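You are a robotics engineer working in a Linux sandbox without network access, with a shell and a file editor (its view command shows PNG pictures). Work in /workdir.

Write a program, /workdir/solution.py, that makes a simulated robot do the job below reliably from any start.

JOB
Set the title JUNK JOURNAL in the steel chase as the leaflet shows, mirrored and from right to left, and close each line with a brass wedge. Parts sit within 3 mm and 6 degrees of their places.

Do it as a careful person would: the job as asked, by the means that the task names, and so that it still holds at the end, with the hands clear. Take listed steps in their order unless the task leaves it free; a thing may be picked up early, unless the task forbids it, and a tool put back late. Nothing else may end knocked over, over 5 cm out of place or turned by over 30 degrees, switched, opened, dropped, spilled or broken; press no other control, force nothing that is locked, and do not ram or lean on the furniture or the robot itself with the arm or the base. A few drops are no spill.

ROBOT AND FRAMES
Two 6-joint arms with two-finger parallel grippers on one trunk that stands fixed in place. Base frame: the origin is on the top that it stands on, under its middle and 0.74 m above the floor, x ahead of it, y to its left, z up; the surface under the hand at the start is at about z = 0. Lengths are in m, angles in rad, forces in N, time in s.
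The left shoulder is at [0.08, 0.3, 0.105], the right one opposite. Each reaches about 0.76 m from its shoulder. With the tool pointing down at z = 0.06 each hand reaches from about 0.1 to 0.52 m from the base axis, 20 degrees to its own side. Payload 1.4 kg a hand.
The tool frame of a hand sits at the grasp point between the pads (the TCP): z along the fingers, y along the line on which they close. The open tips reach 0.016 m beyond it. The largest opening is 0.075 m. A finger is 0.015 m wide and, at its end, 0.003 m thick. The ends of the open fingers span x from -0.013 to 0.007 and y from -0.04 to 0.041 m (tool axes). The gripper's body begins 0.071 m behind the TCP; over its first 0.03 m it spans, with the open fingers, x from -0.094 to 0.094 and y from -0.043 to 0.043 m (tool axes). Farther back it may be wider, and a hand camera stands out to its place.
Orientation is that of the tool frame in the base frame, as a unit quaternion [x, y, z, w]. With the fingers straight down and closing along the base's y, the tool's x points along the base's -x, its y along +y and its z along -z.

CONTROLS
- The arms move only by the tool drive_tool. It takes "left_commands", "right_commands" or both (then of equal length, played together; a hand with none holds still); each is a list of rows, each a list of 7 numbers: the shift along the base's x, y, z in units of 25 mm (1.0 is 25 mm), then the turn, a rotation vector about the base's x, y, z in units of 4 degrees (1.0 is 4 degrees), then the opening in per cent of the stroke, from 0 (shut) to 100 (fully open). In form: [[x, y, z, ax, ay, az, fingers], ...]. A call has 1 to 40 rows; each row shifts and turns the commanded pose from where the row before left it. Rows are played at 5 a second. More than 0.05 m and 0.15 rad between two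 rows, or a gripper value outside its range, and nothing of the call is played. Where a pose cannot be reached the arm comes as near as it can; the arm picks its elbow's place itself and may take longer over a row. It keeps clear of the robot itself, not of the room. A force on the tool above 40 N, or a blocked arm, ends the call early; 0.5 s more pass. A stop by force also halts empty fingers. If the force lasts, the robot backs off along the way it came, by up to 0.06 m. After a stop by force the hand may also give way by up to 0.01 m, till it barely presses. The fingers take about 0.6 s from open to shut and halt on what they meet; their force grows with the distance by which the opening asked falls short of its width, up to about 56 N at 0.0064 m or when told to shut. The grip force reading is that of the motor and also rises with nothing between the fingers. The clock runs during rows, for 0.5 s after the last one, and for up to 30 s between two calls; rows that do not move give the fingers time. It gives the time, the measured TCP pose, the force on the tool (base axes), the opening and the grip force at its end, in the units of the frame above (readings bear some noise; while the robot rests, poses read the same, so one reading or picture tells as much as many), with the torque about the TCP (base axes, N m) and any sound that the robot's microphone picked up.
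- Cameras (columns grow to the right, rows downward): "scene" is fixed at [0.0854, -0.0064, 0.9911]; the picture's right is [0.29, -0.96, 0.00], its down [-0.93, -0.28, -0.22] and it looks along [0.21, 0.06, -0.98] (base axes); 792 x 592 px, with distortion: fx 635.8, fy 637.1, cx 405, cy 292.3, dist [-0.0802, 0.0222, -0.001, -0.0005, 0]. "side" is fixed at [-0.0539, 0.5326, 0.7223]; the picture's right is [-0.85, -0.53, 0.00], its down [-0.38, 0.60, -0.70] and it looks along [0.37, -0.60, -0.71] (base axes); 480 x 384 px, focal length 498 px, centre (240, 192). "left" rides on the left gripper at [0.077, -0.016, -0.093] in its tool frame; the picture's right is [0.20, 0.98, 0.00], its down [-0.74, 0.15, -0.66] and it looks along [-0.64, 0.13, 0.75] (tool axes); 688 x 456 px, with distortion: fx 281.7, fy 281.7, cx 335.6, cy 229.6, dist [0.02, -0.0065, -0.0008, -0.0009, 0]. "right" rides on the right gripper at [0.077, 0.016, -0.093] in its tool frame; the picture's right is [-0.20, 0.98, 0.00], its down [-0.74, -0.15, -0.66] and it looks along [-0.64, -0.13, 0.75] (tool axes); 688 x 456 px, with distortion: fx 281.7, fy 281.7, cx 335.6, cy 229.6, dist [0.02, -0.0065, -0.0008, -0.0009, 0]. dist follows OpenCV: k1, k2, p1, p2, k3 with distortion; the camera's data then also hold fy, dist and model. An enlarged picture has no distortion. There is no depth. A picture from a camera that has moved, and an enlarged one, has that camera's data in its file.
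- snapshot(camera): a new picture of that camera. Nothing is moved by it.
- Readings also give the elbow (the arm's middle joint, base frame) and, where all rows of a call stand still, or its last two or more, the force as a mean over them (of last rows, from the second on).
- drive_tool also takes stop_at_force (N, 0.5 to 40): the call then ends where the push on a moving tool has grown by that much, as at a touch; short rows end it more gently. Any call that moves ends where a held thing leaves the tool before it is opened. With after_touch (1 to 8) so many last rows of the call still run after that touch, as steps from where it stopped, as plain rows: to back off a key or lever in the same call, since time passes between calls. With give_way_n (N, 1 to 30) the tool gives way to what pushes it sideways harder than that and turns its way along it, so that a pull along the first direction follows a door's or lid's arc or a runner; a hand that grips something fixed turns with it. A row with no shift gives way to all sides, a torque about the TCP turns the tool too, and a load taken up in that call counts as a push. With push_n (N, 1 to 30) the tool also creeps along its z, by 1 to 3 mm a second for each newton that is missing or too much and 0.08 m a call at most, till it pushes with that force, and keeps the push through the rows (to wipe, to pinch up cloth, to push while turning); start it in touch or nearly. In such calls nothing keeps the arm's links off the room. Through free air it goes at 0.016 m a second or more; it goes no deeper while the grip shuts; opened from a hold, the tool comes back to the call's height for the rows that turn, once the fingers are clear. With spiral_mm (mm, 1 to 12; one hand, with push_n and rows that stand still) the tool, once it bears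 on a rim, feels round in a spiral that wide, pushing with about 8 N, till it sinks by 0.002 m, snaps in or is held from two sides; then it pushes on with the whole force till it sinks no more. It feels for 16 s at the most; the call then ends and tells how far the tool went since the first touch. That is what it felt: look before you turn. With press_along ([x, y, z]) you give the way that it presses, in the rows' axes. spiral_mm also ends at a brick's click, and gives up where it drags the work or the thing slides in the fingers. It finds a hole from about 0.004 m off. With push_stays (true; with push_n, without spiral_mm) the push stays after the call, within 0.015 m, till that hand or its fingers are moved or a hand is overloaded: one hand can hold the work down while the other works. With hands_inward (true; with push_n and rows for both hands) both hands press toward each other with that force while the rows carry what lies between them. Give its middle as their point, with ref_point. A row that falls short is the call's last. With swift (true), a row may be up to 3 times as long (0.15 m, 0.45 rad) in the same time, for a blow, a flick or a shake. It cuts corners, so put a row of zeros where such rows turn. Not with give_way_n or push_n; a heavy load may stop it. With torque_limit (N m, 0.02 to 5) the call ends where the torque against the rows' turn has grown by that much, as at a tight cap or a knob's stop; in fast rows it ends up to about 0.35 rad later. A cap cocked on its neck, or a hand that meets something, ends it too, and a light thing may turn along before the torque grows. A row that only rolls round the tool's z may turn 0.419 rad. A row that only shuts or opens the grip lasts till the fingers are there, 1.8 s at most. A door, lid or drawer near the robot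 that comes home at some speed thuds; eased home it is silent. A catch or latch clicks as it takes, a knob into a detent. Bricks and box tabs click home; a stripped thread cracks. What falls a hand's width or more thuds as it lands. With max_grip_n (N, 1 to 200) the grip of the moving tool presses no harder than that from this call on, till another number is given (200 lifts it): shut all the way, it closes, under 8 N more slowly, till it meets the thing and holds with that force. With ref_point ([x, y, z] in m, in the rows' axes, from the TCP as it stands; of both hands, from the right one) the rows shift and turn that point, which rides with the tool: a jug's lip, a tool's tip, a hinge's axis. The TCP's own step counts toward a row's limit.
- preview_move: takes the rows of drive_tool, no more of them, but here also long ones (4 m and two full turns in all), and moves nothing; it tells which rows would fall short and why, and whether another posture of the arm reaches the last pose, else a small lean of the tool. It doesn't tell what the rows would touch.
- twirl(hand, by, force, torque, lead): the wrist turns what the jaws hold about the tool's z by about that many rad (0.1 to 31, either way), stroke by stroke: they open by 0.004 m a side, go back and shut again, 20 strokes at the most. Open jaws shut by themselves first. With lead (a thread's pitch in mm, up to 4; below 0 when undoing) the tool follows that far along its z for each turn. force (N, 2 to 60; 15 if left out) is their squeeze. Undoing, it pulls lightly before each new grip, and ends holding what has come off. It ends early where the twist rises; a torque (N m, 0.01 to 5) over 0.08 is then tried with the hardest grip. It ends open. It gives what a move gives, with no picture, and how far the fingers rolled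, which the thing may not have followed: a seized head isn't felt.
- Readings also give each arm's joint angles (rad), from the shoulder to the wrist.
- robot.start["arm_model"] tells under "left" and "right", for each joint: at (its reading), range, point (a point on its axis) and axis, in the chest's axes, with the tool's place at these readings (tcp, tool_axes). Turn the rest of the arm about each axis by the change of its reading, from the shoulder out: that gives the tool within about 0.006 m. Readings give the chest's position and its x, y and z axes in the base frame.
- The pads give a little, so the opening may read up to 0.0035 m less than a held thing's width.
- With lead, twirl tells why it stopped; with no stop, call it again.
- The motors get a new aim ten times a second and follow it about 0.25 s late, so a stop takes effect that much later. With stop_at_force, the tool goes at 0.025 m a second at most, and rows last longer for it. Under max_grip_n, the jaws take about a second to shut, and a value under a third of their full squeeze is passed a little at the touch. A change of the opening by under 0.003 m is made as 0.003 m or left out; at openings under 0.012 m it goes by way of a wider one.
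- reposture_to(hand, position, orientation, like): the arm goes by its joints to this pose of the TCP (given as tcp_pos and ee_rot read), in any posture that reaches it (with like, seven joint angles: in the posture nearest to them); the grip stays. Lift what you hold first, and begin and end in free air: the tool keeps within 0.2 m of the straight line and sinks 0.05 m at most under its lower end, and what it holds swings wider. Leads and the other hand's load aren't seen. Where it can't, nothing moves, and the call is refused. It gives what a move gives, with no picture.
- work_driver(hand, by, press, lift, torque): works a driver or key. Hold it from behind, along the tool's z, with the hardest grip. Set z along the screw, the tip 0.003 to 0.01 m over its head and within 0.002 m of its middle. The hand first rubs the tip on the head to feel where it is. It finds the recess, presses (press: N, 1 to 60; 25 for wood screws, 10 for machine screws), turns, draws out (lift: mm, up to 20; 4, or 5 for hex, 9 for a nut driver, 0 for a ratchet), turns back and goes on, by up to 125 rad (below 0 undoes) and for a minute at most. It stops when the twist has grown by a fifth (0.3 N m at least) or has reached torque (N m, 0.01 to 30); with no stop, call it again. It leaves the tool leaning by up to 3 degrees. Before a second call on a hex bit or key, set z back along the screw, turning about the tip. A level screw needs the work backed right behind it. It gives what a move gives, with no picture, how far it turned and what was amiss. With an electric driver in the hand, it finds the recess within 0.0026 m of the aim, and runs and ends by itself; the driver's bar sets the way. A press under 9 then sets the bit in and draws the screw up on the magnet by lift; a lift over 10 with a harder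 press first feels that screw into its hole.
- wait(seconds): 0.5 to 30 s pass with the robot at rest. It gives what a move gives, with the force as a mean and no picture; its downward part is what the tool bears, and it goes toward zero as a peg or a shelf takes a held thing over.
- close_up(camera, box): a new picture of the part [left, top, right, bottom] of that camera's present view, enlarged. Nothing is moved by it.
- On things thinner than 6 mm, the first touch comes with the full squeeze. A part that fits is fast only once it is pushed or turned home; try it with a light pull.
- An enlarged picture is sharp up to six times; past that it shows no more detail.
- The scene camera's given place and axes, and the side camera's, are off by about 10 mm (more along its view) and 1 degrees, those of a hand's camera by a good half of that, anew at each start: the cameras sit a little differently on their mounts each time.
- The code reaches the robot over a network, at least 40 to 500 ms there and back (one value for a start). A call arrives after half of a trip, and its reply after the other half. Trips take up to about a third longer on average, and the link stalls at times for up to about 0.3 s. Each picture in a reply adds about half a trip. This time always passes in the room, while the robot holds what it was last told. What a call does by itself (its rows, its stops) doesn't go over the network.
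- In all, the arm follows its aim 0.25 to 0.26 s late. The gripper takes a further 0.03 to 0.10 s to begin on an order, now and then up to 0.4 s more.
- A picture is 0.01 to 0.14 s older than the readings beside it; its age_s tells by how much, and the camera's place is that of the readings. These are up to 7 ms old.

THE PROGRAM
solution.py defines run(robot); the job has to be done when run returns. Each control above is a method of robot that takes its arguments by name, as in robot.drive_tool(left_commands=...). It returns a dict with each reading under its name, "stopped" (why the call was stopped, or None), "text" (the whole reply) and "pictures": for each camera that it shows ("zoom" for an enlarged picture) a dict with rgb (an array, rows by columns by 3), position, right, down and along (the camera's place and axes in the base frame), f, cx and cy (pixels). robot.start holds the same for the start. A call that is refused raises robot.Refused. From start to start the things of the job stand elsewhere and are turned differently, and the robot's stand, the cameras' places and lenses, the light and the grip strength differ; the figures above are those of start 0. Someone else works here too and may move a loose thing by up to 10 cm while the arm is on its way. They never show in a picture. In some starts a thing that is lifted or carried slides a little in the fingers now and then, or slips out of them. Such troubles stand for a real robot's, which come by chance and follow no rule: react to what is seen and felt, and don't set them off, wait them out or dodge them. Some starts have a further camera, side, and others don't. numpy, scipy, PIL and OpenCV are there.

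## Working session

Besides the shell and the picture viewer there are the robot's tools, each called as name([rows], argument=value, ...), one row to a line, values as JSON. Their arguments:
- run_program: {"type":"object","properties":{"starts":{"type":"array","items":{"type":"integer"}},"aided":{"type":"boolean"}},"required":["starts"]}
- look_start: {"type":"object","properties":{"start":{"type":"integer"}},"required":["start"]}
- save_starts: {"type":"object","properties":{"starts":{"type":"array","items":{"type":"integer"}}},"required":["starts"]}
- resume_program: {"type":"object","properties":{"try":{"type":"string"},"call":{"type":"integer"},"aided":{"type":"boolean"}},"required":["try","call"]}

Start 0 reads:
time: 0.0
left_tcp_pos: [0.3971, 0.2952, 0.1275]
left_ee_rot: [-0.001, 1.0, -0.004, -0.002]
left_force: [-0.5, -0.5, 0.6]
left_wrist_torque: [-0.01, 0.0, 0.03]
left_opening: 0.075
left_grasp_force: 0.1
left_joint angles: [0.009, 0.435, 0.0, 1.286, 1.426, 1.562, 0.01]
left_elbow: [0.191, 0.2992, 0.3449]
right_tcp_pos: [0.3985, -0.2957, 0.1238]
right_ee_rot: [0.003, 1.0, 0.004, -0.005]
right_force: [-0.3, 0.6, -0.3]
right_wrist_torque: [0.01, -0.01, 0.02]
right_opening: 0.075
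right_grasp_force: 0.1
right_joint angles: [0.007, 0.445, 0.0, 1.285, 1.422, 1.564, 0.012]
right_elbow: [0.1941, -0.2989, 0.3429]
chest position: [0.0, 0.0, 0.105]
chest axes: [[1.0, 0.0, 0.0], [0.0, 1.0, 0.0], [0.0, 0.0, 1.0]]
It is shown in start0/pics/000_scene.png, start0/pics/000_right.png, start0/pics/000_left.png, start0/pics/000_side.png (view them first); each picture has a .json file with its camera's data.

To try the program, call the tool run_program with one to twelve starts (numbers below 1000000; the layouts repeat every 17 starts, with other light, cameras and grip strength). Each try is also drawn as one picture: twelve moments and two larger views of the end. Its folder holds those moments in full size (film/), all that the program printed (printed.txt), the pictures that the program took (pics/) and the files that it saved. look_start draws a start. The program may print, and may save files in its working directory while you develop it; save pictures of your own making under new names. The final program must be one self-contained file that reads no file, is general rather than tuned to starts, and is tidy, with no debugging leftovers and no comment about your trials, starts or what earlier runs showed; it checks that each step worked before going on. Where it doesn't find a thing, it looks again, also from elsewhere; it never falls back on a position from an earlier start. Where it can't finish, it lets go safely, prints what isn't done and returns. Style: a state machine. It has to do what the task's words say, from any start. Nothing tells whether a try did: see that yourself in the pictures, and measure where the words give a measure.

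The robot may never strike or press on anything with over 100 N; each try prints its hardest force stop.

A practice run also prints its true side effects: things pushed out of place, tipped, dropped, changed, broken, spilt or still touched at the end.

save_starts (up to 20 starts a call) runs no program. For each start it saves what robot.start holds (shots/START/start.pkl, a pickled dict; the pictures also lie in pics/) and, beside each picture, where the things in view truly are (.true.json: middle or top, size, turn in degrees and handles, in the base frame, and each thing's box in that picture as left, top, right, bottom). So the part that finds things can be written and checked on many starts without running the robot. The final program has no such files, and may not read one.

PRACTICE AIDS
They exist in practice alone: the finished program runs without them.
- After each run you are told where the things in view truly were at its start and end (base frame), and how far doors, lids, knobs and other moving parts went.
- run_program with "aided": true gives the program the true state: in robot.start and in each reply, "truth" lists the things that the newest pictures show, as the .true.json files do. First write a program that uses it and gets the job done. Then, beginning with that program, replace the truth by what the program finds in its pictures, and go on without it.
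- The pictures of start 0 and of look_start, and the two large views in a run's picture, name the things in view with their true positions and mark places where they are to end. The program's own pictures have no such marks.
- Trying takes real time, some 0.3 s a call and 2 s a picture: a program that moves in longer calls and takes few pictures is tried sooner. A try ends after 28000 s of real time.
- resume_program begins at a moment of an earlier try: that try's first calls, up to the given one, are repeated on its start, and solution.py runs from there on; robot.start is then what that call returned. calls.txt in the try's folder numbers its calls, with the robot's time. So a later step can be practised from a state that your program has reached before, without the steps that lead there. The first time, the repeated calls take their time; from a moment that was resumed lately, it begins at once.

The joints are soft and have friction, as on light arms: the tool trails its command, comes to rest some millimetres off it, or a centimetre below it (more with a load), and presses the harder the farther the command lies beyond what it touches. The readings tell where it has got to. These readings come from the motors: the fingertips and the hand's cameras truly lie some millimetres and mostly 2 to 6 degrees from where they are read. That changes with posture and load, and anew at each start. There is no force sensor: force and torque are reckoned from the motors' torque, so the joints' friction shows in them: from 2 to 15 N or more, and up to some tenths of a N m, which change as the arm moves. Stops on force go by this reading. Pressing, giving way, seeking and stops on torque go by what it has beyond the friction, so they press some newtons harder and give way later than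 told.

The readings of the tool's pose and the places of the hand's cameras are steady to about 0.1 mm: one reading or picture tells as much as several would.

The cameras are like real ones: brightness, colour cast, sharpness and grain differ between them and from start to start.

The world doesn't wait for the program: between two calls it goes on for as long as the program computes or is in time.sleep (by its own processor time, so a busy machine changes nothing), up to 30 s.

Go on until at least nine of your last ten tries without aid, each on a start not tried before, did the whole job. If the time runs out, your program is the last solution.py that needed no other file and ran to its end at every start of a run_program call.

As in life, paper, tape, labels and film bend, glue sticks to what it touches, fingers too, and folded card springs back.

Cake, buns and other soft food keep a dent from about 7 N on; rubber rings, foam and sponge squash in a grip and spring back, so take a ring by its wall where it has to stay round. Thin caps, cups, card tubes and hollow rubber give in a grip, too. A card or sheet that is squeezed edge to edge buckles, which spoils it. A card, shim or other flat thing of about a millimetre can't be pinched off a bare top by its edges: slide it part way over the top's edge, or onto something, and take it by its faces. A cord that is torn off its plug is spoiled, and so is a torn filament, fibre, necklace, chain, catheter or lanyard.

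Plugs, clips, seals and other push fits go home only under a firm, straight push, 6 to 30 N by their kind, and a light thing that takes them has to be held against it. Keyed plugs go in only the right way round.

```bash
cd /workdir; ls -laR . | head -60; for f in start0/pics/*.json; do echo $f; cat $f; echo; done; nproc; free -g; python3 -c "import cv2, scipy, numpy; print(cv2.__version__, scipy.__version__, numpy.__version__)"; pip list 2>/dev/null
```

```text
.:
total 16
drwxr-xr-x  4 agent agent 4096 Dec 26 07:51 .
drwxr-xr-x 22 root  root  4096 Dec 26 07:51 ..
drwxr-xr-x  2 agent agent 4096 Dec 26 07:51 pics
drwxr-xr-x  3 agent agent 4096 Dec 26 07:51 start0

./pics:
total 8
drwxr-xr-x 2 agent agent 4096 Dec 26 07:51 .
drwxr-xr-x 4 agent agent 4096 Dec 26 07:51 ..

./start0:
total 12
drwxr-xr-x 3 agent agent 4096 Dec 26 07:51 .
drwxr-xr-x 4 agent agent 4096 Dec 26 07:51 ..
drwxr-xr-x 2 agent agent 4096 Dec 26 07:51 pics

./start0/pics:
total 1908
drwxr-xr-x 2 agent agent   4096 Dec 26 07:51 .
drwxr-xr-x 3 agent agent   4096 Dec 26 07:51 ..
-rw-r--r-- 1 agent agent    277 Jan  1  1970 000_left.json
-rw-r--r-- 1 agent agent 415590 Jan  1  1970 000_left.png
-rw-r--r-- 1 agent agent    278 Jan  1  1970 000_right.json
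-rw-r--r-- 1 agent agent 414169 Jan  1  1970 000_right.png
-rw-r--r-- 1 agent agent    276 Jan  1  1970 000_scene.json
-rw-r--r-- 1 agent agent 777872 Jan  1  1970 000_scene.png
-rw-r--r-- 1 agent agent    200 Jan  1  1970 000_side.json
-rw-r--r-- 1 agent agent 312491 Jan  1  1970 000_side.png
start0/pics/000_left.json
{"position": [0.3207, 0.2796, 0.2208], "right": [-0.2047, 0.9788, -0.0082], "down": [0.7416, 0.1606, 0.6513], "along": [0.6389, 0.1273, -0.7587], "f": 281.7, "cx": 335.6, "cy": 229.6, "fy": 281.7, "dist": [0.02, -0.0065, -0.0008, -0.0009, 0], "model": "radial", "age_s": 0.036}
start0/pics/000_right.json
{"position": [0.3225, -0.2804, 0.2176], "right": [0.2075, 0.9782, 0.0036], "down": [0.7453, -0.1605, 0.6472], "along": [0.6337, -0.1316, -0.7623], "f": 281.7, "cx": 335.6, "cy": 229.6, "fy": 281.7, "dist": [0.02, -0.0065, -0.0008, -0.0009, 0], "model": "radial", "age_s": 0.036}
start0/pics/000_scene.json
{"position": [0.0854, -0.0064, 0.9911], "right": [0.2901, -0.957, 0.0], "down": [-0.934, -0.2831, -0.2181], "along": [0.2087, 0.0633, -0.9759], "f": 635.8, "cx": 405.0, "cy": 292.3, "fy": 637.1, "dist": [-0.0802, 0.0222, -0.001, -0.0005, 0], "model": "radial", "age_s": 0.018}
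start0/pics/000_side.json
{"position": [-0.0539, 0.5326, 0.7223], "right": [-0.8479, -0.5301, 0.0], "down": [-0.3769, 0.6029, -0.7031], "along": [0.3727, -0.5962, -0.7111], "f": 497.8, "cx": 240.0, "cy": 192.0, "age_s": 0.021}
2
               total        used        free      shared  buff/cache   available
Mem:               3           0           3           0           0           3
Swap:              0           0           0
4.12.0 1.16.1 2.3.5
```

View /workdir/start0/pics/000_scene.png

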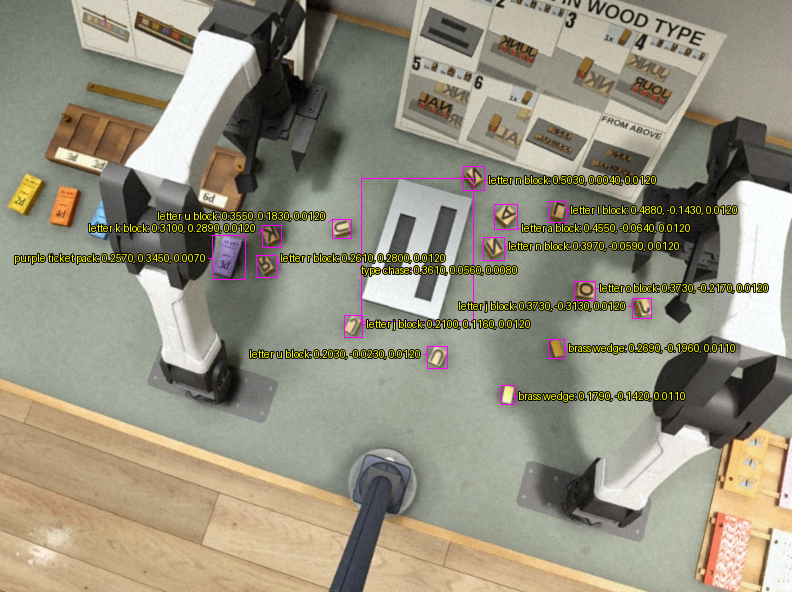

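View /workdir/start0/pics/000_right.png

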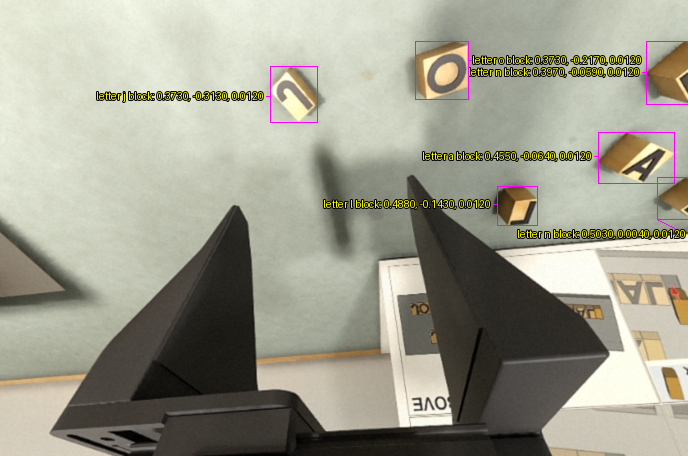

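View /workdir/start0/pics/000_left.png

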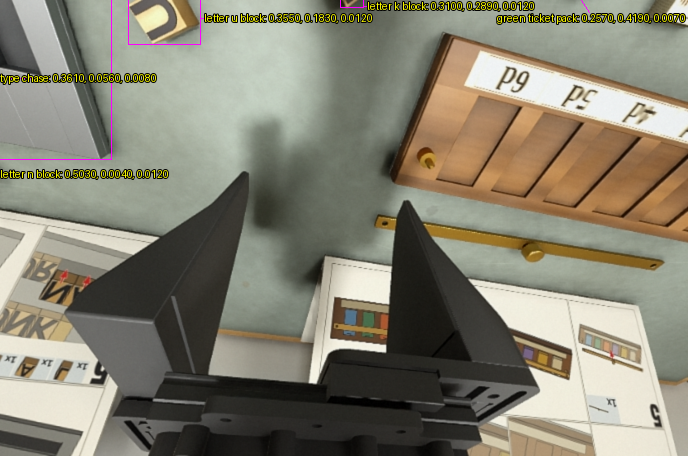

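View /workdir/start0/pics/000_side.png

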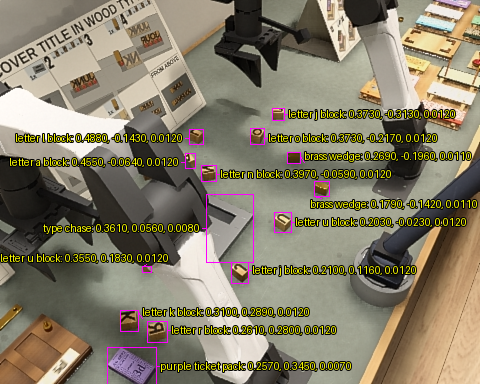

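save_starts(starts=[0,1,2,3,4,5,6,7,8,9,10,11,12,13,14,15,16])

```text
shots/0: start.pkl, pics/000_scene.true.json, pics/000_right.true.json, pics/000_left.true.json, pics/000_side.true.json
shots/1: start.pkl, pics/000_scene.true.json, pics/000_right.true.json, pics/000_left.true.json, pics/000_side.true.json
shots/2: start.pkl, pics/000_scene.true.json, pics/000_right.true.json, pics/000_left.true.json, pics/000_side.true.json
shots/3: start.pkl, pics/000_scene.true.json, pics/000_right.true.json, pics/000_left.true.json, pics/000_side.true.json
shots/4: start.pkl, pics/000_scene.true.json, pics/000_right.true.json, pics/000_left.true.json, pics/000_side.true.json
shots/5: start.pkl, pics/000_scene.true.json, pics/000_right.true.json, pics/000_left.true.json, pics/000_side.true.json
shots/6: start.pkl, pics/000_scene.true.json, pics/000_right.true.json, pics/000_left.true.json, pics/000_side.true.json
shots/7: start.pkl, pics/000_scene.true.json, pics/000_right.true.json, pics/000_left.true.json, pics/000_side.true.json
shots/8: start.pkl, pics/000_scene.true.json, pics/000_right.true.json, pics/000_left.true.json, pics/000_side.true.json
shots/9: start.pkl, pics/000_scene.true.json, pics/000_right.true.json, pics/000_left.true.json, pics/000_side.true.json
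shots/10: start.pkl, pics/000_scene.true.json, pics/000_right.true.json, pics/000_left.true.json, pics/000_side.true.json
shots/11: start.pkl, pics/000_scene.true.json, pics/000_right.true.json, pics/000_left.true.json, pics/000_side.true.json
shots/12: start.pkl, pics/000_scene.true.json, pics/000_right.true.json, pics/000_left.true.json, pics/000_side.true.json
shots/13: start.pkl, pics/000_scene.true.json, pics/000_right.true.json, pics/000_left.true.json, pics/000_side.true.json
shots/14: start.pkl, pics/000_scene.true.json, pics/000_right.true.json, pics/000_left.true.json, pics/000_side.true.json
shots/15: start.pkl, pics/000_scene.true.json, pics/000_right.true.json, pics/000_left.true.json, pics/000_side.true.json
shots/16: start.pkl, pics/000_scene.true.json, pics/000_right.true.json, pics/000_left.true.json, pics/000_side.true.json
```

look_start(start=1)

```text
time: 0.0
left_tcp_pos: [0.3966, 0.2957, 0.1274]
left_ee_rot: [-0.001, 1.0, -0.003, -0.003]
left_force: [-0.1, -0.2, 0.0]
left_wrist_torque: [-0.01, -0.03, -0.01]
left_opening: 0.075
left_grasp_force: 0.0
left_joint angles: [0.009, 0.435, 0.0, 1.286, 1.428, 1.566, 0.009]
left_elbow: [0.1911, 0.299, 0.3441]
right_tcp_pos: [0.3971, -0.2955, 0.124]
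right_ee_rot: [0.001, 1.0, 0.004, -0.008]
right_force: [0.3, -0.4, 0.5]
right_wrist_torque: [0.01, -0.04, -0.02]
right_opening: 0.075
right_grasp_force: 0.0
right_joint angles: [0.009, 0.443, 0.0, 1.286, 1.426, 1.562, 0.01]
right_elbow: [0.1931, -0.2991, 0.3428]
chest position: [0.0, 0.0, 0.1049]
chest axes: [[1.0, 0.0, 0.0], [0.0, 1.0, 0.0], [0.0, 0.0, 1.0]]
pictures: runs/002_start1/pics/000_scene.png, runs/002_start1/pics/000_right.png, runs/002_start1/pics/000_left.png, runs/002_start1/pics/000_side.png
```

```bash
cd /workdir; ls -R shots/0 runs; cat shots/0/pics/000_scene.true.json; python3 -c "
import pickle,pprint
d=pickle.load(open('shots/0/start.pkl','rb'))
for k,v in d.items():
    if k=='pictures':
        for c,p in v.items(): print(c,{a:(b.shape if hasattr(b,'shape') and a=='rgb' else b) for a,b in p.items()})
    else: print(k, repr(v))
"
```

```text
runs:
002_start1

runs/002_start1:
pics

runs/002_start1/pics:
000_left.json
000_left.png
000_right.json
000_right.png
000_scene.json
000_scene.png
000_side.json
000_side.png

shots/0:
pics
start.pkl

shots/0/pics:
000_left.json
000_left.png
000_left.true.json
000_right.json
000_right.png
000_right.true.json
000_scene.json
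000_scene.png
000_scene.true.json
000_side.json
000_side.png
000_side.true.json
{"time_s": 0.0, "things": [{"name": "type chase", "centre": [0.361, 0.056, 0.008], "size": [0.21, 0.125, 0.016], "yaw": 1.0, "tilt": 0, "foot_top_z": [0.0, 0.016], "box": [361, 178, 473, 321]}, {"name": "letter j block", "centre": [0.373, -0.313, 0.012], "size": [0.016, 0.025, 0.023], "yaw": -57.0, "tilt": 0, "foot_top_z": [0.0, 0.023], "box": [632, 298, 651, 318]}, {"name": "letter u block", "centre": [0.355, 0.183, 0.012], "size": [0.02, 0.025, 0.023], "yaw": -147.0, "tilt": 0, "foot_top_z": [0.0, 0.023], "box": [332, 219, 351, 238]}, {"name": "letter n block", "centre": [0.397, -0.059, 0.012], "size": [0.022, 0.025, 0.023], "yaw": -43.0, "tilt": 0, "foot_top_z": [0.0, 0.023], "box": [483, 237, 504, 260]}, {"name": "letter k block", "centre": [0.31, 0.289, 0.012], "size": [0.021, 0.025, 0.023], "yaw": -47.0, "tilt": 0, "foot_top_z": [0.0, 0.023], "box": [262, 225, 281, 247]}, {"name": "brass wedge", "centre": [0.179, -0.142, 0.011], "size": [0.014, 0.025, 0.022], "yaw": 94.0, "tilt": 0, "foot_top_z": [0.0, 0.022], "box": [501, 385, 514, 404]}, {"name": "letter j block", "centre": [0.21, 0.116, 0.012], "size": [0.016, 0.025, 0.023], "yaw": 79.0, "tilt": 0, "foot_top_z": [0.0, 0.023], "box": [344, 315, 362, 337]}, {"name": "letter o block", "centre": [0.373, -0.217, 0.012], "size": [0.023, 0.025, 0.023], "yaw": 9.0, "tilt": 0, "foot_top_z": [0.0, 0.023], "box": [574, 281, 595, 300]}, {"name": "letter u block", "centre": [0.203, -0.023, 0.012], "size": [0.02, 0.025, 0.023], "yaw": 81.0, "tilt": 0, "foot_top_z": [0.0, 0.023], "box": [427, 346, 447, 368]}, {"name": "letter r block", "centre": [0.261, 0.28, 0.012], "size": [0.018, 0.025, 0.023], "yaw": 139.0, "tilt": 0, "foot_top_z": [0.0, 0.023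], "box": [256, 255, 276, 277]}, {"name": "letter n block", "centre": [0.503, 0.004, 0.012], "size": [0.022, 0.025, 0.023], "yaw": 144.0, "tilt": 0, "foot_top_z": [0.0, 0.023], "box": [463, 166, 484, 190]}, {"name": "letter a block", "centre": [0.455, -0.064, 0.012], "size": [0.024, 0.025, 0.023], "yaw": 63.0, "tilt": 0, "foot_top_z": [0.0, 0.023], "box": [494, 204, 517, 229]}, {"name": "letter l block", "centre": [0.488, -0.143, 0.012], "size": [0.017, 0.025, 0.023], "yaw": 89.0, "tilt": 0, "foot_top_z": [0.0, 0.023], "box": [549, 201, 566, 222]}, {"name": "brass wedge", "centre": [0.269, -0.196, 0.011], "size": [0.014, 0.025, 0.022], "yaw": -58.0, "tilt": 0, "foot_top_z": [0.0, 0.022], "box": [548, 339, 564, 358]}, {"name": "purple ticket pack", "centre": [0.257, 0.345, 0.007], "size": [0.032, 0.064, 0.014], "yaw": -87.0, "tilt": 0, "foot_top_z": [0.0, 0.014], "box": [212, 235, 245, 279]}, {"name": "green ticket pack", "centre": [0.257, 0.419, 0.007], "size": [0.032, 0.064, 0.014], "yaw": -94.0, "tilt": 0, "foot_top_z": [0.0, 0.014]}]}stopped None
text 'time: 0.0\nleft_tcp_pos: [0.3971, 0.2952, 0.1275]\nleft_ee_rot: [-0.001, 1.0, -0.004, -0.002]\nleft_force: [-0.5, -0.5, 0.6]\nleft_wrist_torque: [-0.01, 0.0, 0.03]\nleft_opening: 0.075\nleft_grasp_force: 0.1\nleft_joint angles: [0.009, 0.435, 0.0, 1.286, 1.426, 1.562, 0.01]\nleft_elbow: [0.191, 0.2992, 0.3449]\nright_tcp_pos: [0.3985, -0.2957, 0.1238]\nright_ee_rot: [0.003, 1.0, 0.004, -0.005]\nright_force: [-0.3, 0.6, -0.3]\nright_wrist_torque: [0.01, -0.01, 0.02]\nright_opening: 0.075\nright_grasp_force: 0.1\nright_joint angles: [0.007, 0.445, 0.0, 1.285, 1.422, 1.564, 0.012]\nright_elbow: [0.1941, -0.2989, 0.3429]\nchest position: [0.0, 0.0, 0.105]\nchest axes: [[1.0, 0.0, 0.0], [0.0, 1.0, 0.0], [0.0, 0.0, 1.0]]'
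time 0.0
left_tcp_pos [0.3971, 0.2952, 0.1275]
left_ee_rot [-0.001, 1.0, -0.004, -0.002]
left_force [-0.5, -0.5, 0.6]
left_wrist_torque [-0.01, 0.0, 0.03]
left_opening 0.075
left_grasp_force 0.1
left_joint angles [0.009, 0.435, 0.0, 1.286, 1.426, 1.562, 0.01]
left_elbow [0.191, 0.2992, 0.3449]
right_tcp_pos [0.3985, -0.2957, 0.1238]
right_ee_rot [0.003, 1.0, 0.004, -0.005]
right_force [-0.3, 0.6, -0.3]
right_wrist_torque [0.01, -0.01, 0.02]
right_opening 0.075
right_grasp_force 0.1
right_joint angles [0.007, 0.445, 0.0, 1.285, 1.422, 1.564, 0.012]
right_elbow [0.1941, -0.2989, 0.3429]
chest position [0.0, 0.0, 0.105]
chest axes [[1.0, 0.0, 0.0], [0.0, 1.0, 0.0], [0.0, 0.0, 1.0]]
scene {'position': array([ 0.0854, -0.0064,  0.9911]), 'right': array([ 0.2901, -0.957 ,  0.    ]), 'down': array([-0.934 , -0.2831, -0.2181]), 'along': array([ 0.2087,  0.0633, -0.9759]), 'f': 635.8, 'cx': 405.0, 'cy': 292.3, 'fy': 637.1, 'dist': array([-0.0802,  0.0222, -0.001 , -0.0005,  0.    ]), 'model': 'radial', 'age_s': 0.018, 'rgb': (592, 792, 3)}
right {'position': array([ 0.3225, -0.2804,  0.2176]), 'right': array([0.2075, 0.9782, 0.0036]), 'down': array([ 0.7453, -0.1605,  0.6472]), 'along': array([ 0.6337, -0.1316, -0.7623]), 'f': 281.7, 'cx': 335.6, 'cy': 229.6, 'fy': 281.7, 'dist': array([ 0.02  , -0.0065, -0.0008, -0.0009,  0.    ]), 'model': 'radial', 'age_s': 0.036, 'rgb': (456, 688, 3)}
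left {'position': array([0.3207, 0.2796, 0.2208]), 'right': array([-0.2047,  0.9788, -0.0082]), 'down': array([0.7416, 0.1606, 0.6513]), 'along': array([ 0.6389,  0.1273, -0.7587]), 'f': 281.7, 'cx': 335.6, 'cy': 229.6, 'fy': 281.7, 'dist': array([ 0.02  , -0.0065, -0.0008, -0.0009,  0.    ]), 'model': 'radial', 'age_s': 0.036, 'rgb': (456, 688, 3)}
side {'position': array([-0.0539,  0.5326,  0.7223]), 'right': array([-0.8479, -0.5301,  0.    ]), 'down': array([-0.3769,  0.6029, -0.7031]), 'along': array([ 0.3727, -0.5962, -0.7111]), 'f': 497.8, 'cx': 240.0, 'cy': 192.0, 'age_s': 0.021, 'rgb': (384, 480, 3)}
arm_model {'left': {'at': [0.00855, 0.43424, 0.0, 1.28578, 1.42558, 1.56155, 0.01065], 'range': [[-2.58309, 3.01942], [-1.53589, 2.05949], [0.0, 0.0], [0.03491, 3.05433], [-1.53589, 1.53589], [0.03491, 3.10669], [-2.05949, 2.05949]], 'point': [[0.06, 0.3, -0.0409], [0.08, 0.2998, 0.0], [0.08, 0.2998, 0.0], [0.1911, 0.2989, 0.2395], [0.4423, 0.2967, 0.2624], [0.4815, 0.2964, 0.1882], [0.4418, 0.2964, 0.1531]], 'axis': [[0.0, 0.0, -1.0], [0.0085, 1.0, 0.0], [0.0, 0.0, 0.0], [0.0085, 1.0, 0.0], [0.0085, 1.0, 0.0], [1.0, -0.0085, -0.0042], [0.0043, 0.0091, 1.0]], 'slides': [False, False, False, False, False, False, False], 'tcp': [0.3972, 0.2951, 0.0223], 'tool_axes': [[-1.0, -0.0021, 0.0043], [-0.0022, 1.0, -0.0091], [-0.0043, -0.0091, -1.0]]}, 'right': {'at': [0.0075, 0.44471, 0.0, 1.28491, 1.42262, 1.56434, 0.01222], 'range': [[-2.58309, 3.01942], [-1.53589, 2.05949], [0.0, 0.0], [0.03491, 3.05433], [-1.53589, 1.53589], [0.03491, 3.10669], [-2.05949, 2.05949]], 'point': [[0.06, -0.3, -0.0409], [0.08, -0.2998, 0.0], [0.08, -0.2998, 0.0], [0.1936, -0.299, 0.2383], [0.445, -0.2971, 0.2588], [0.4837, -0.2968, 0.1844], [0.4438, -0.2969, 0.1495]], 'axis': [[0.0, 0.0, 1.0],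 [-0.0076, 1.0, 0.0], [0.0, 0.0, 0.0], [-0.0076, 1.0, 0.0], [-0.0076, 1.0, 0.0], [-0.9999, -0.0076, 0.0106], [-0.0107, 0.0063, -0.9999]], 'slides': [False, False, False, False, False, False, False], 'tcp': [0.3984, -0.2958, 0.019], 'tool_axes': [[-0.9999, 0.0047, 0.0107], [0.0047, 1.0, 0.0062], [-0.0107, 0.0063, -0.9999]]}}
```

View /workdir/runs/002_start1/pics/000_scene.png

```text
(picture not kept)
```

```bash
cd /workdir; cat > survey.py <<'E'
import pickle, json, numpy as np, cv2
ims=[]
for s in range(17):
    d=pickle.load(open(f'shots/{s}/start.pkl','rb'))
    p=d['pictures']
    print(s, 'L',d['left_tcp_pos'],'R',d['right_tcp_pos'], 'chest', d['chest position'])
    for c in p:
        print('   ',c,p[c]['rgb'].shape,np.round(p[c]['position'],3),np.round(p[c]['along'],2),p[c]['f'],p[c].get('dist'),p[c].get('model'))
    t=json.load(open(f'shots/{s}/pics/000_scene.true.json'))['things']
    for x in t:
        if 'chase' in x['name']: print('   ',x)
    im=p['scene']['rgb']
    im=cv2.resize(im,(660,494))[:,:,::-1].copy()
    cv2.putText(im,str(s),(10,30),0,1,(0,0,255),2)
    ims.append(im)
ims.append(np.zeros_like(ims[0]))
for k in range(3):
    g=np.vstack([np.hstack(ims[k*6+r*3:k*6+r*3+3]) for r in range(2)])
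    cv2.imwrite(f'pics/survey{k}.png',g)
E
python3 survey.py
```

```text
0 L [0.3971, 0.2952, 0.1275] R [0.3985, -0.2957, 0.1238] chest [0.0, 0.0, 0.105]
    scene (592, 792, 3) [ 0.085 -0.006  0.991] [ 0.21  0.06 -0.98] 635.8 [-0.0802  0.0222 -0.001  -0.0005  0.    ] radial
    right (456, 688, 3) [ 0.322 -0.28   0.218] [ 0.63 -0.13 -0.76] 281.7 [ 0.02   -0.0065 -0.0008 -0.0009  0.    ] radial
    left (456, 688, 3) [0.321 0.28  0.221] [ 0.64  0.13 -0.76] 281.7 [ 0.02   -0.0065 -0.0008 -0.0009  0.    ] radial
    side (384, 480, 3) [-0.054  0.533  0.722] [ 0.37 -0.6  -0.71] 497.8 None None
    {'name': 'type chase', 'centre': [0.361, 0.056, 0.008], 'size': [0.21, 0.125, 0.016], 'yaw': 1.0, 'tilt': 0, 'foot_top_z': [0.0, 0.016], 'box': [361, 178, 473, 321]}
1 L [0.3966, 0.2957, 0.1274] R [0.3971, -0.2955, 0.124] chest [0.0, 0.0, 0.1049]
    scene (592, 792, 3) [-0.23  -0.716  0.962] [ 0.41  0.6  -0.69] 733.5 [-0.0802  0.0222 -0.001  -0.0005  0.    ] radial
    right (456, 688, 3) [ 0.322 -0.28   0.218] [ 0.63 -0.13 -0.77] 281.7 [ 0.02   -0.0065 -0.0008 -0.0009  0.    ] radial
    left (456, 688, 3) [0.32  0.28  0.221] [ 0.64  0.13 -0.76] 281.7 [ 0.02   -0.0065 -0.0008 -0.0009  0.    ] radial
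    side (384, 480, 3) [0.1   0.002 0.98 ] [ 0.15  0.01 -0.99] 384.3 None None
    {'name': 'type chase', 'centre': [0.401, 0.037, 0.008], 'size': [0.21, 0.125, 0.016], 'yaw': 172.0, 'tilt': 0, 'foot_top_z': [0.0, 0.016], 'box': [385, 279, 516, 359]}
2 L [0.3984, 0.2955, 0.1206] R [0.1603, -0.5402, 0.124] chest [-0.0, 0.0001, 0.105]
    scene (592, 792, 3) [-0.293  0.831  0.859] [ 0.44 -0.72 -0.53] 733.5 [-0.0802  0.0222 -0.001  -0.0005  0.    ] radial
    right (456, 688, 3) [ 0.086 -0.524  0.213] [ 0.64 -0.14 -0.76] 281.7 [ 0.02   -0.0065 -0.0008 -0.0009  0.    ] radial
    left (456, 688, 3) [0.321 0.28  0.214] [ 0.64  0.13 -0.76] 281.7 [ 0.02   -0.0065 -0.0008 -0.0009  0.    ] radial
    side (384, 480, 3) [-0.061  0.021  1.049] [ 0.32 -0.07 -0.95] 378.9 None None
    {'name': 'type chase', 'centre': [0.378, -0.223, 0.008], 'size': [0.21, 0.125, 0.016], 'yaw': -89.0, 'tilt': 0, 'foot_top_z': [0.0, 0.016], 'box': [343, 291, 447, 363]}
3 L [0.3959, 0.2955, 0.1213] R [0.3963, -0.2957, 0.1251] chest [-0.0001, 0.0001, 0.1051]
    scene (592, 792, 3) [-0.217  0.459  0.732] [ 0.58 -0.54 -0.61] 733.5 [-0.0802  0.0222 -0.001  -0.0005  0.    ] radial
    right (456, 688, 3) [ 0.321 -0.28   0.219] [ 0.63 -0.13 -0.77] 281.7 [ 0.02   -0.0065 -0.0008 -0.0009  0.    ] radial
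    left (456, 688, 3) [0.32  0.28  0.215] [ 0.64  0.13 -0.76] 281.7 [ 0.02   -0.0065 -0.0008 -0.0009  0.    ] radial
    side (384, 480, 3) [0.027 0.287 1.348] [ 0.21 -0.28 -0.94] 527.5 None None
    {'name': 'type chase', 'centre': [0.353, -0.095, 0.008], 'size': [0.21, 0.125, 0.016], 'yaw': -91.0, 'tilt': 0, 'foot_top_z': [0.0, 0.016], 'box': [324, 295, 490, 410]}
4 L [0.3974, 0.2962, 0.1264] R [0.1616, -0.5419, 0.1243] chest [0.0001, -0.0001, 0.1049]
    scene (592, 792, 3) [-0.057  0.585  0.73 ] [ 0.29 -0.74 -0.6 ] 666.0 [-0.0802  0.0222 -0.001  -0.0005  0.    ] radial
    right (456, 688, 3) [ 0.085 -0.525  0.217] [ 0.64 -0.14 -0.75] 281.7 [ 0.02   -0.0065 -0.0008 -0.0009  0.    ] radial
    left (456, 688, 3) [0.321 0.28  0.22 ] [ 0.64  0.13 -0.76] 281.7 [ 0.02   -0.0065 -0.0008 -0.0009  0.    ] radial
    side (384, 480, 3) [ 0.558 -0.136  1.059] [-0.3  -0.17 -0.94] 494.7 None None
    {'name': 'type chase', 'centre': [0.39, -0.335, 0.008], 'size': [0.21, 0.125, 0.016], 'yaw': -99.0, 'tilt': 0, 'foot_top_z': [0.0, 0.016], 'box': [306, 226, 422, 306]}
5 L [0.3964, 0.2951, 0.1209] R [0.3977, -0.2954, 0.1238] chest [-0.0001, 0.0, 0.1049]
    scene (592, 792, 3) [-0.063  0.332  0.821] [ 0.46 -0.35 -0.82] 733.5 [-0.0802  0.0222 -0.001  -0.0005  0.    ] radial
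    right (456, 688, 3) [ 0.321 -0.28   0.218] [ 0.63 -0.13 -0.76] 281.7 [ 0.02   -0.0065 -0.0008 -0.0009  0.    ] radial
    left (456, 688, 3) [0.319 0.28  0.215] [ 0.64  0.13 -0.76] 281.7 [ 0.02   -0.0065 -0.0008 -0.0009  0.    ] radial
    side (384, 480, 3) [-0.061 -0.241  1.251] [ 0.31  0.24 -0.92] 527.5 None None
    {'name': 'type chase', 'centre': [0.368, -0.001, 0.008], 'size': [0.21, 0.125, 0.016], 'yaw': -88.0, 'tilt': 0, 'foot_top_z': [0.0, 0.016], 'box': [313, 230, 492, 376]}
6 L [0.3962, 0.2954, 0.1212] R [0.3975, -0.2955, 0.1243] chest [-0.0001, -0.0, 0.1051]
    scene (592, 792, 3) [ 0.229 -0.974  0.715] [ 0.1   0.86 -0.5 ] 733.5 [-0.0802  0.0222 -0.001  -0.0005  0.    ] radial
    right (456, 688, 3) [ 0.321 -0.281  0.218] [ 0.63 -0.13 -0.76] 281.7 [ 0.02   -0.0065 -0.0008 -0.0009  0.    ] radial
    left (456, 688, 3) [0.32  0.28  0.215] [ 0.64  0.13 -0.76] 281.7 [ 0.02   -0.0065 -0.0008 -0.0009  0.    ] radial
    side (384, 480, 3) [0.126 0.059 0.914] [ 0.28 -0.04 -0.96] 527.5 None None
    {'name': 'type chase', 'centre': [0.45, -0.019, 0.008], 'size': [0.21, 0.125, 0.016], 'yaw': 89.0, 'tilt': 0, 'foot_top_z': [0.0, 0.016], 'box': [424, 319, 499, 405]}
7 L [0.3969, 0.2958, 0.1213] R [0.3975, -0.2959, 0.1246] chest [0.0, 0.0, 0.105]
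    scene (592, 792, 3) [0.137 0.456 0.838] [ 0.13 -0.58 -0.8 ] 600.0 [-0.0802  0.0222 -0.001  -0.0005  0.    ] radial
    right (456, 688, 3) [ 0.322 -0.28   0.218] [ 0.63 -0.13 -0.76] 281.7 [ 0.02   -0.0065 -0.0008 -0.0009  0.    ] radial
    left (456, 688, 3) [0.32  0.281 0.215] [ 0.64  0.13 -0.76] 281.7 [ 0.02   -0.0065 -0.0008 -0.0009  0.    ] radial
    side (384, 480, 3) [-0.1   -0.126  1.362] [ 0.3   0.01 -0.95] 527.5 None None
    {'name': 'type chase', 'centre': [0.378, -0.246, 0.008], 'size': [0.21, 0.125, 0.016], 'yaw': -89.0, 'tilt': 0, 'foot_top_z': [0.0, 0.016], 'box': [295, 181, 393, 283]}
8 L [0.3976, 0.2955, 0.1272] R [0.3962, -0.2958, 0.1291] chest [0.0, -0.0, 0.105]
    scene (592, 792, 3) [ 0.251 -1.011  0.721] [ 0.02  0.85 -0.53] 733.5 [-0.0802  0.0222 -0.001  -0.0005  0.    ] radial
    right (456, 688, 3) [ 0.319 -0.28   0.223] [ 0.63 -0.13 -0.77] 281.7 [ 0.02   -0.0065 -0.0008 -0.0009  0.    ] radial
    left (456, 688, 3) [0.32 0.28 0.22] [ 0.64  0.13 -0.76] 281.7 [ 0.02   -0.0065 -0.0008 -0.0009  0.    ] radial
    side (384, 480, 3) [-0.049  0.048  1.278] [ 0.29 -0.03 -0.96] 527.5 None None
    {'name': 'type chase', 'centre': [0.332, -0.027, 0.008], 'size': [0.21, 0.125, 0.016], 'yaw': -89.0, 'tilt': 0, 'foot_top_z': [0.0, 0.016], 'box': [400, 310, 486, 393]}
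9 L [0.3963, 0.2959, 0.1242] R [0.087, -0.6398, 0.1275] chest [0.0001, 0.0, 0.1051]
    scene (592, 792, 3) [ 0.067 -0.741  0.966] [ 0.25  0.43 -0.87] 555.3 [-0.0802  0.0222 -0.001  -0.0005  0.    ] radial
    right (456, 688, 3) [ 0.009 -0.622  0.22 ] [ 0.64 -0.14 -0.76] 281.7 [ 0.02   -0.0065 -0.0008 -0.0009  0.    ] radial
    left (456, 688, 3) [0.319 0.28  0.218] [ 0.64  0.13 -0.76] 281.7 [ 0.02   -0.0065 -0.0008 -0.0009  0.    ] radial
    side (384, 480, 3) [ 0.294 -0.092  1.145] [-0.03 -0.27 -0.96] 527.5 None None
    {'name': 'type chase', 'centre': [0.381, -0.413, 0.008], 'size': [0.21, 0.125, 0.016], 'yaw': -88.0, 'tilt': 0, 'foot_top_z': [0.0, 0.016], 'box': [406, 291, 522, 411]}
10 L [0.3968, 0.2953, 0.1211] R [0.3962, -0.2957, 0.1247] chest [-0.0001, -0.0001, 0.105]
    scene (592, 792, 3) [-0.161  0.439  0.817] [ 0.46 -0.44 -0.77] 668.7 [-0.0802  0.0222 -0.001  -0.0005  0.    ] radial
    right (456, 688, 3) [ 0.32  -0.279  0.219] [ 0.63 -0.13 -0.77] 281.7 [ 0.02   -0.0065 -0.0008 -0.0009  0.    ] radial
    left (456, 688, 3) [0.32  0.28  0.215] [ 0.64  0.13 -0.76] 281.7 [ 0.02   -0.0065 -0.0008 -0.0009  0.    ] radial
    side (384, 480, 3) [ 0.113 -0.187  1.013] [ 0.13  0.26 -0.96] 425.3 None None
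    {'name': 'type chase', 'centre': [0.366, 0.0, 0.008], 'size': [0.21, 0.125, 0.016], 'yaw': -88.0, 'tilt': 0, 'foot_top_z': [0.0, 0.016], 'box': [291, 233, 443, 356]}
11 L [0.3976, 0.2948, 0.1142] R [0.161, -0.5407, 0.1239] chest [-0.0002, -0.0001, 0.1051]
    scene (592, 792, 3) [-0.158  0.32   0.869] [ 0.45 -0.59 -0.67] 733.5 [-0.0802  0.0222 -0.001  -0.0005  0.    ] radial
    right (456, 688, 3) [ 0.084 -0.524  0.217] [ 0.64 -0.14 -0.76] 281.7 [ 0.02   -0.0065 -0.0008 -0.0009  0.    ] radial
    left (456, 688, 3) [0.32  0.279 0.208] [ 0.64  0.12 -0.76] 281.7 [ 0.02   -0.0065 -0.0008 -0.0009  0.    ] radial
    side (384, 480, 3) [0.605 0.108 1.41 ] [-0.23 -0.29 -0.93] 527.5 None None
    {'name': 'type chase', 'centre': [0.387, -0.312, 0.008], 'size': [0.21, 0.125, 0.016], 'yaw': -87.0, 'tilt': 0, 'foot_top_z': [0.0, 0.016], 'box': [307, 293, 443, 403]}
12 L [0.3962, 0.2955, 0.1217] R [0.3974, -0.2956, 0.1249] chest [0.0002, -0.0001, 0.1049]
    scene (592, 792, 3) [0.535 0.854 0.932] [-0.25 -0.67 -0.7 ] 733.5 [-0.0802  0.0222 -0.001  -0.0005  0.    ] radial
    right (456, 688, 3) [ 0.321 -0.279  0.218] [ 0.63 -0.13 -0.76] 281.7 [ 0.02   -0.0065 -0.0008 -0.0009  0.    ] radial
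    left (456, 688, 3) [0.32  0.281 0.215] [ 0.64  0.13 -0.76] 281.7 [ 0.02   -0.0065 -0.0008 -0.0009  0.    ] radial
    side (384, 480, 3) [0.092 0.042 0.985] [ 0.18 -0.04 -0.98] 398.6 None None
    {'name': 'type chase', 'centre': [0.353, 0.062, 0.008], 'size': [0.21, 0.125, 0.016], 'yaw': -77.0, 'tilt': 0, 'foot_top_z': [0.0, 0.016], 'box': [326, 314, 400, 392]}
13 L [0.3961, 0.2957, 0.121] R [0.3967, -0.2955, 0.1244] chest [-0.0001, 0.0, 0.105]
    scene (592, 792, 3) [-0.127  0.311  0.891] [ 0.38 -0.45 -0.81] 733.5 [-0.0802  0.0222 -0.001  -0.0005  0.    ] radial
    right (456, 688, 3) [ 0.32  -0.28   0.219] [ 0.63 -0.13 -0.77] 281.7 [ 0.02   -0.0065 -0.0008 -0.0009  0.    ] radial
    left (456, 688, 3) [0.317 0.28  0.213] [ 0.64  0.13 -0.76] 281.7 [ 0.02   -0.0065 -0.0008 -0.0009  0.    ] radial
    side (384, 480, 3) [ 0.468 -0.336  1.336] [-0.2   0.18 -0.96] 527.5 None None
    {'name': 'type chase', 'centre': [0.389, -0.005, 0.008], 'size': [0.21, 0.125, 0.016], 'yaw': 1.0, 'tilt': 0, 'foot_top_z': [0.0, 0.016], 'box': [191, 270, 354, 407]}
14 L [0.3969, 0.2957, 0.1209] R [0.3962, -0.2957, 0.1242] chest [-0.0002, 0.0002, 0.105]
    scene (592, 792, 3) [0.428 0.488 0.817] [-0.15 -0.75 -0.65] 733.5 [-0.0802  0.0222 -0.001  -0.0005  0.    ] radial
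    right (456, 688, 3) [ 0.32  -0.281  0.218] [ 0.63 -0.13 -0.77] 281.7 [ 0.02   -0.0065 -0.0008 -0.0009  0.    ] radial
    left (456, 688, 3) [0.32  0.28  0.214] [ 0.64  0.13 -0.76] 281.7 [ 0.02   -0.0065 -0.0008 -0.0009  0.    ] radial
    side (384, 480, 3) [-0.122 -0.018  1.37 ] [ 0.35 -0.13 -0.93] 527.5 None None
    {'name': 'type chase', 'centre': [0.38, -0.331, 0.008], 'size': [0.21, 0.125, 0.016], 'yaw': -87.0, 'tilt': 0, 'foot_top_z': [0.0, 0.016], 'box': [260, 316, 363, 432]}
15 L [0.3969, 0.295, 0.1213] R [0.3968, -0.2954, 0.1244] chest [-0.0001, -0.0001, 0.1049]
    scene (592, 792, 3) [-0.164 -0.555  1.154] [ 0.38  0.46 -0.8 ] 733.5 [-0.0802  0.0222 -0.001  -0.0005  0.    ] radial
    right (456, 688, 3) [ 0.32  -0.282  0.219] [ 0.63 -0.12 -0.76] 281.7 [ 0.02   -0.0065 -0.0008 -0.0009  0.    ] radial
    left (456, 688, 3) [0.32  0.28  0.215] [ 0.64  0.13 -0.76] 281.7 [ 0.02   -0.0065 -0.0008 -0.0009  0.    ] radial
    side (384, 480, 3) [0.006 0.134 0.979] [ 0.33 -0.08 -0.94] 479.0 None None
    {'name': 'type chase', 'centre': [0.383, 0.0, 0.008], 'size': [0.21, 0.125, 0.016], 'yaw': -92.0, 'tilt': 0, 'foot_top_z': [0.0, 0.016], 'box': [396, 276, 511, 387]}
16 L [0.3964, 0.2953, 0.1209] R [0.3986, -0.2953, 0.1246] chest [-0.0002, 0.0001, 0.105]
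    scene (592, 792, 3) [ 0.489 -0.64   1.123] [-0.17  0.53 -0.83] 733.5 [-0.0802  0.0222 -0.001  -0.0005  0.    ] radial
    right (456, 688, 3) [ 0.321 -0.28   0.218] [ 0.64 -0.13 -0.76] 281.7 [ 0.02   -0.0065 -0.0008 -0.0009  0.    ] radial
    left (456, 688, 3) [0.319 0.28  0.215] [ 0.64  0.13 -0.76] 281.7 [ 0.02   -0.0065 -0.0008 -0.0009  0.    ] radial
    side (384, 480, 3) [-0.222  0.701  1.451] [ 0.32 -0.45 -0.83] 527.5 None None
    {'name': 'type chase', 'centre': [0.394, -0.02, 0.008], 'size': [0.21, 0.125, 0.016], 'yaw': -96.0, 'tilt': 0, 'foot_top_z': [0.0, 0.016], 'box': [425, 282, 531, 381]}
```

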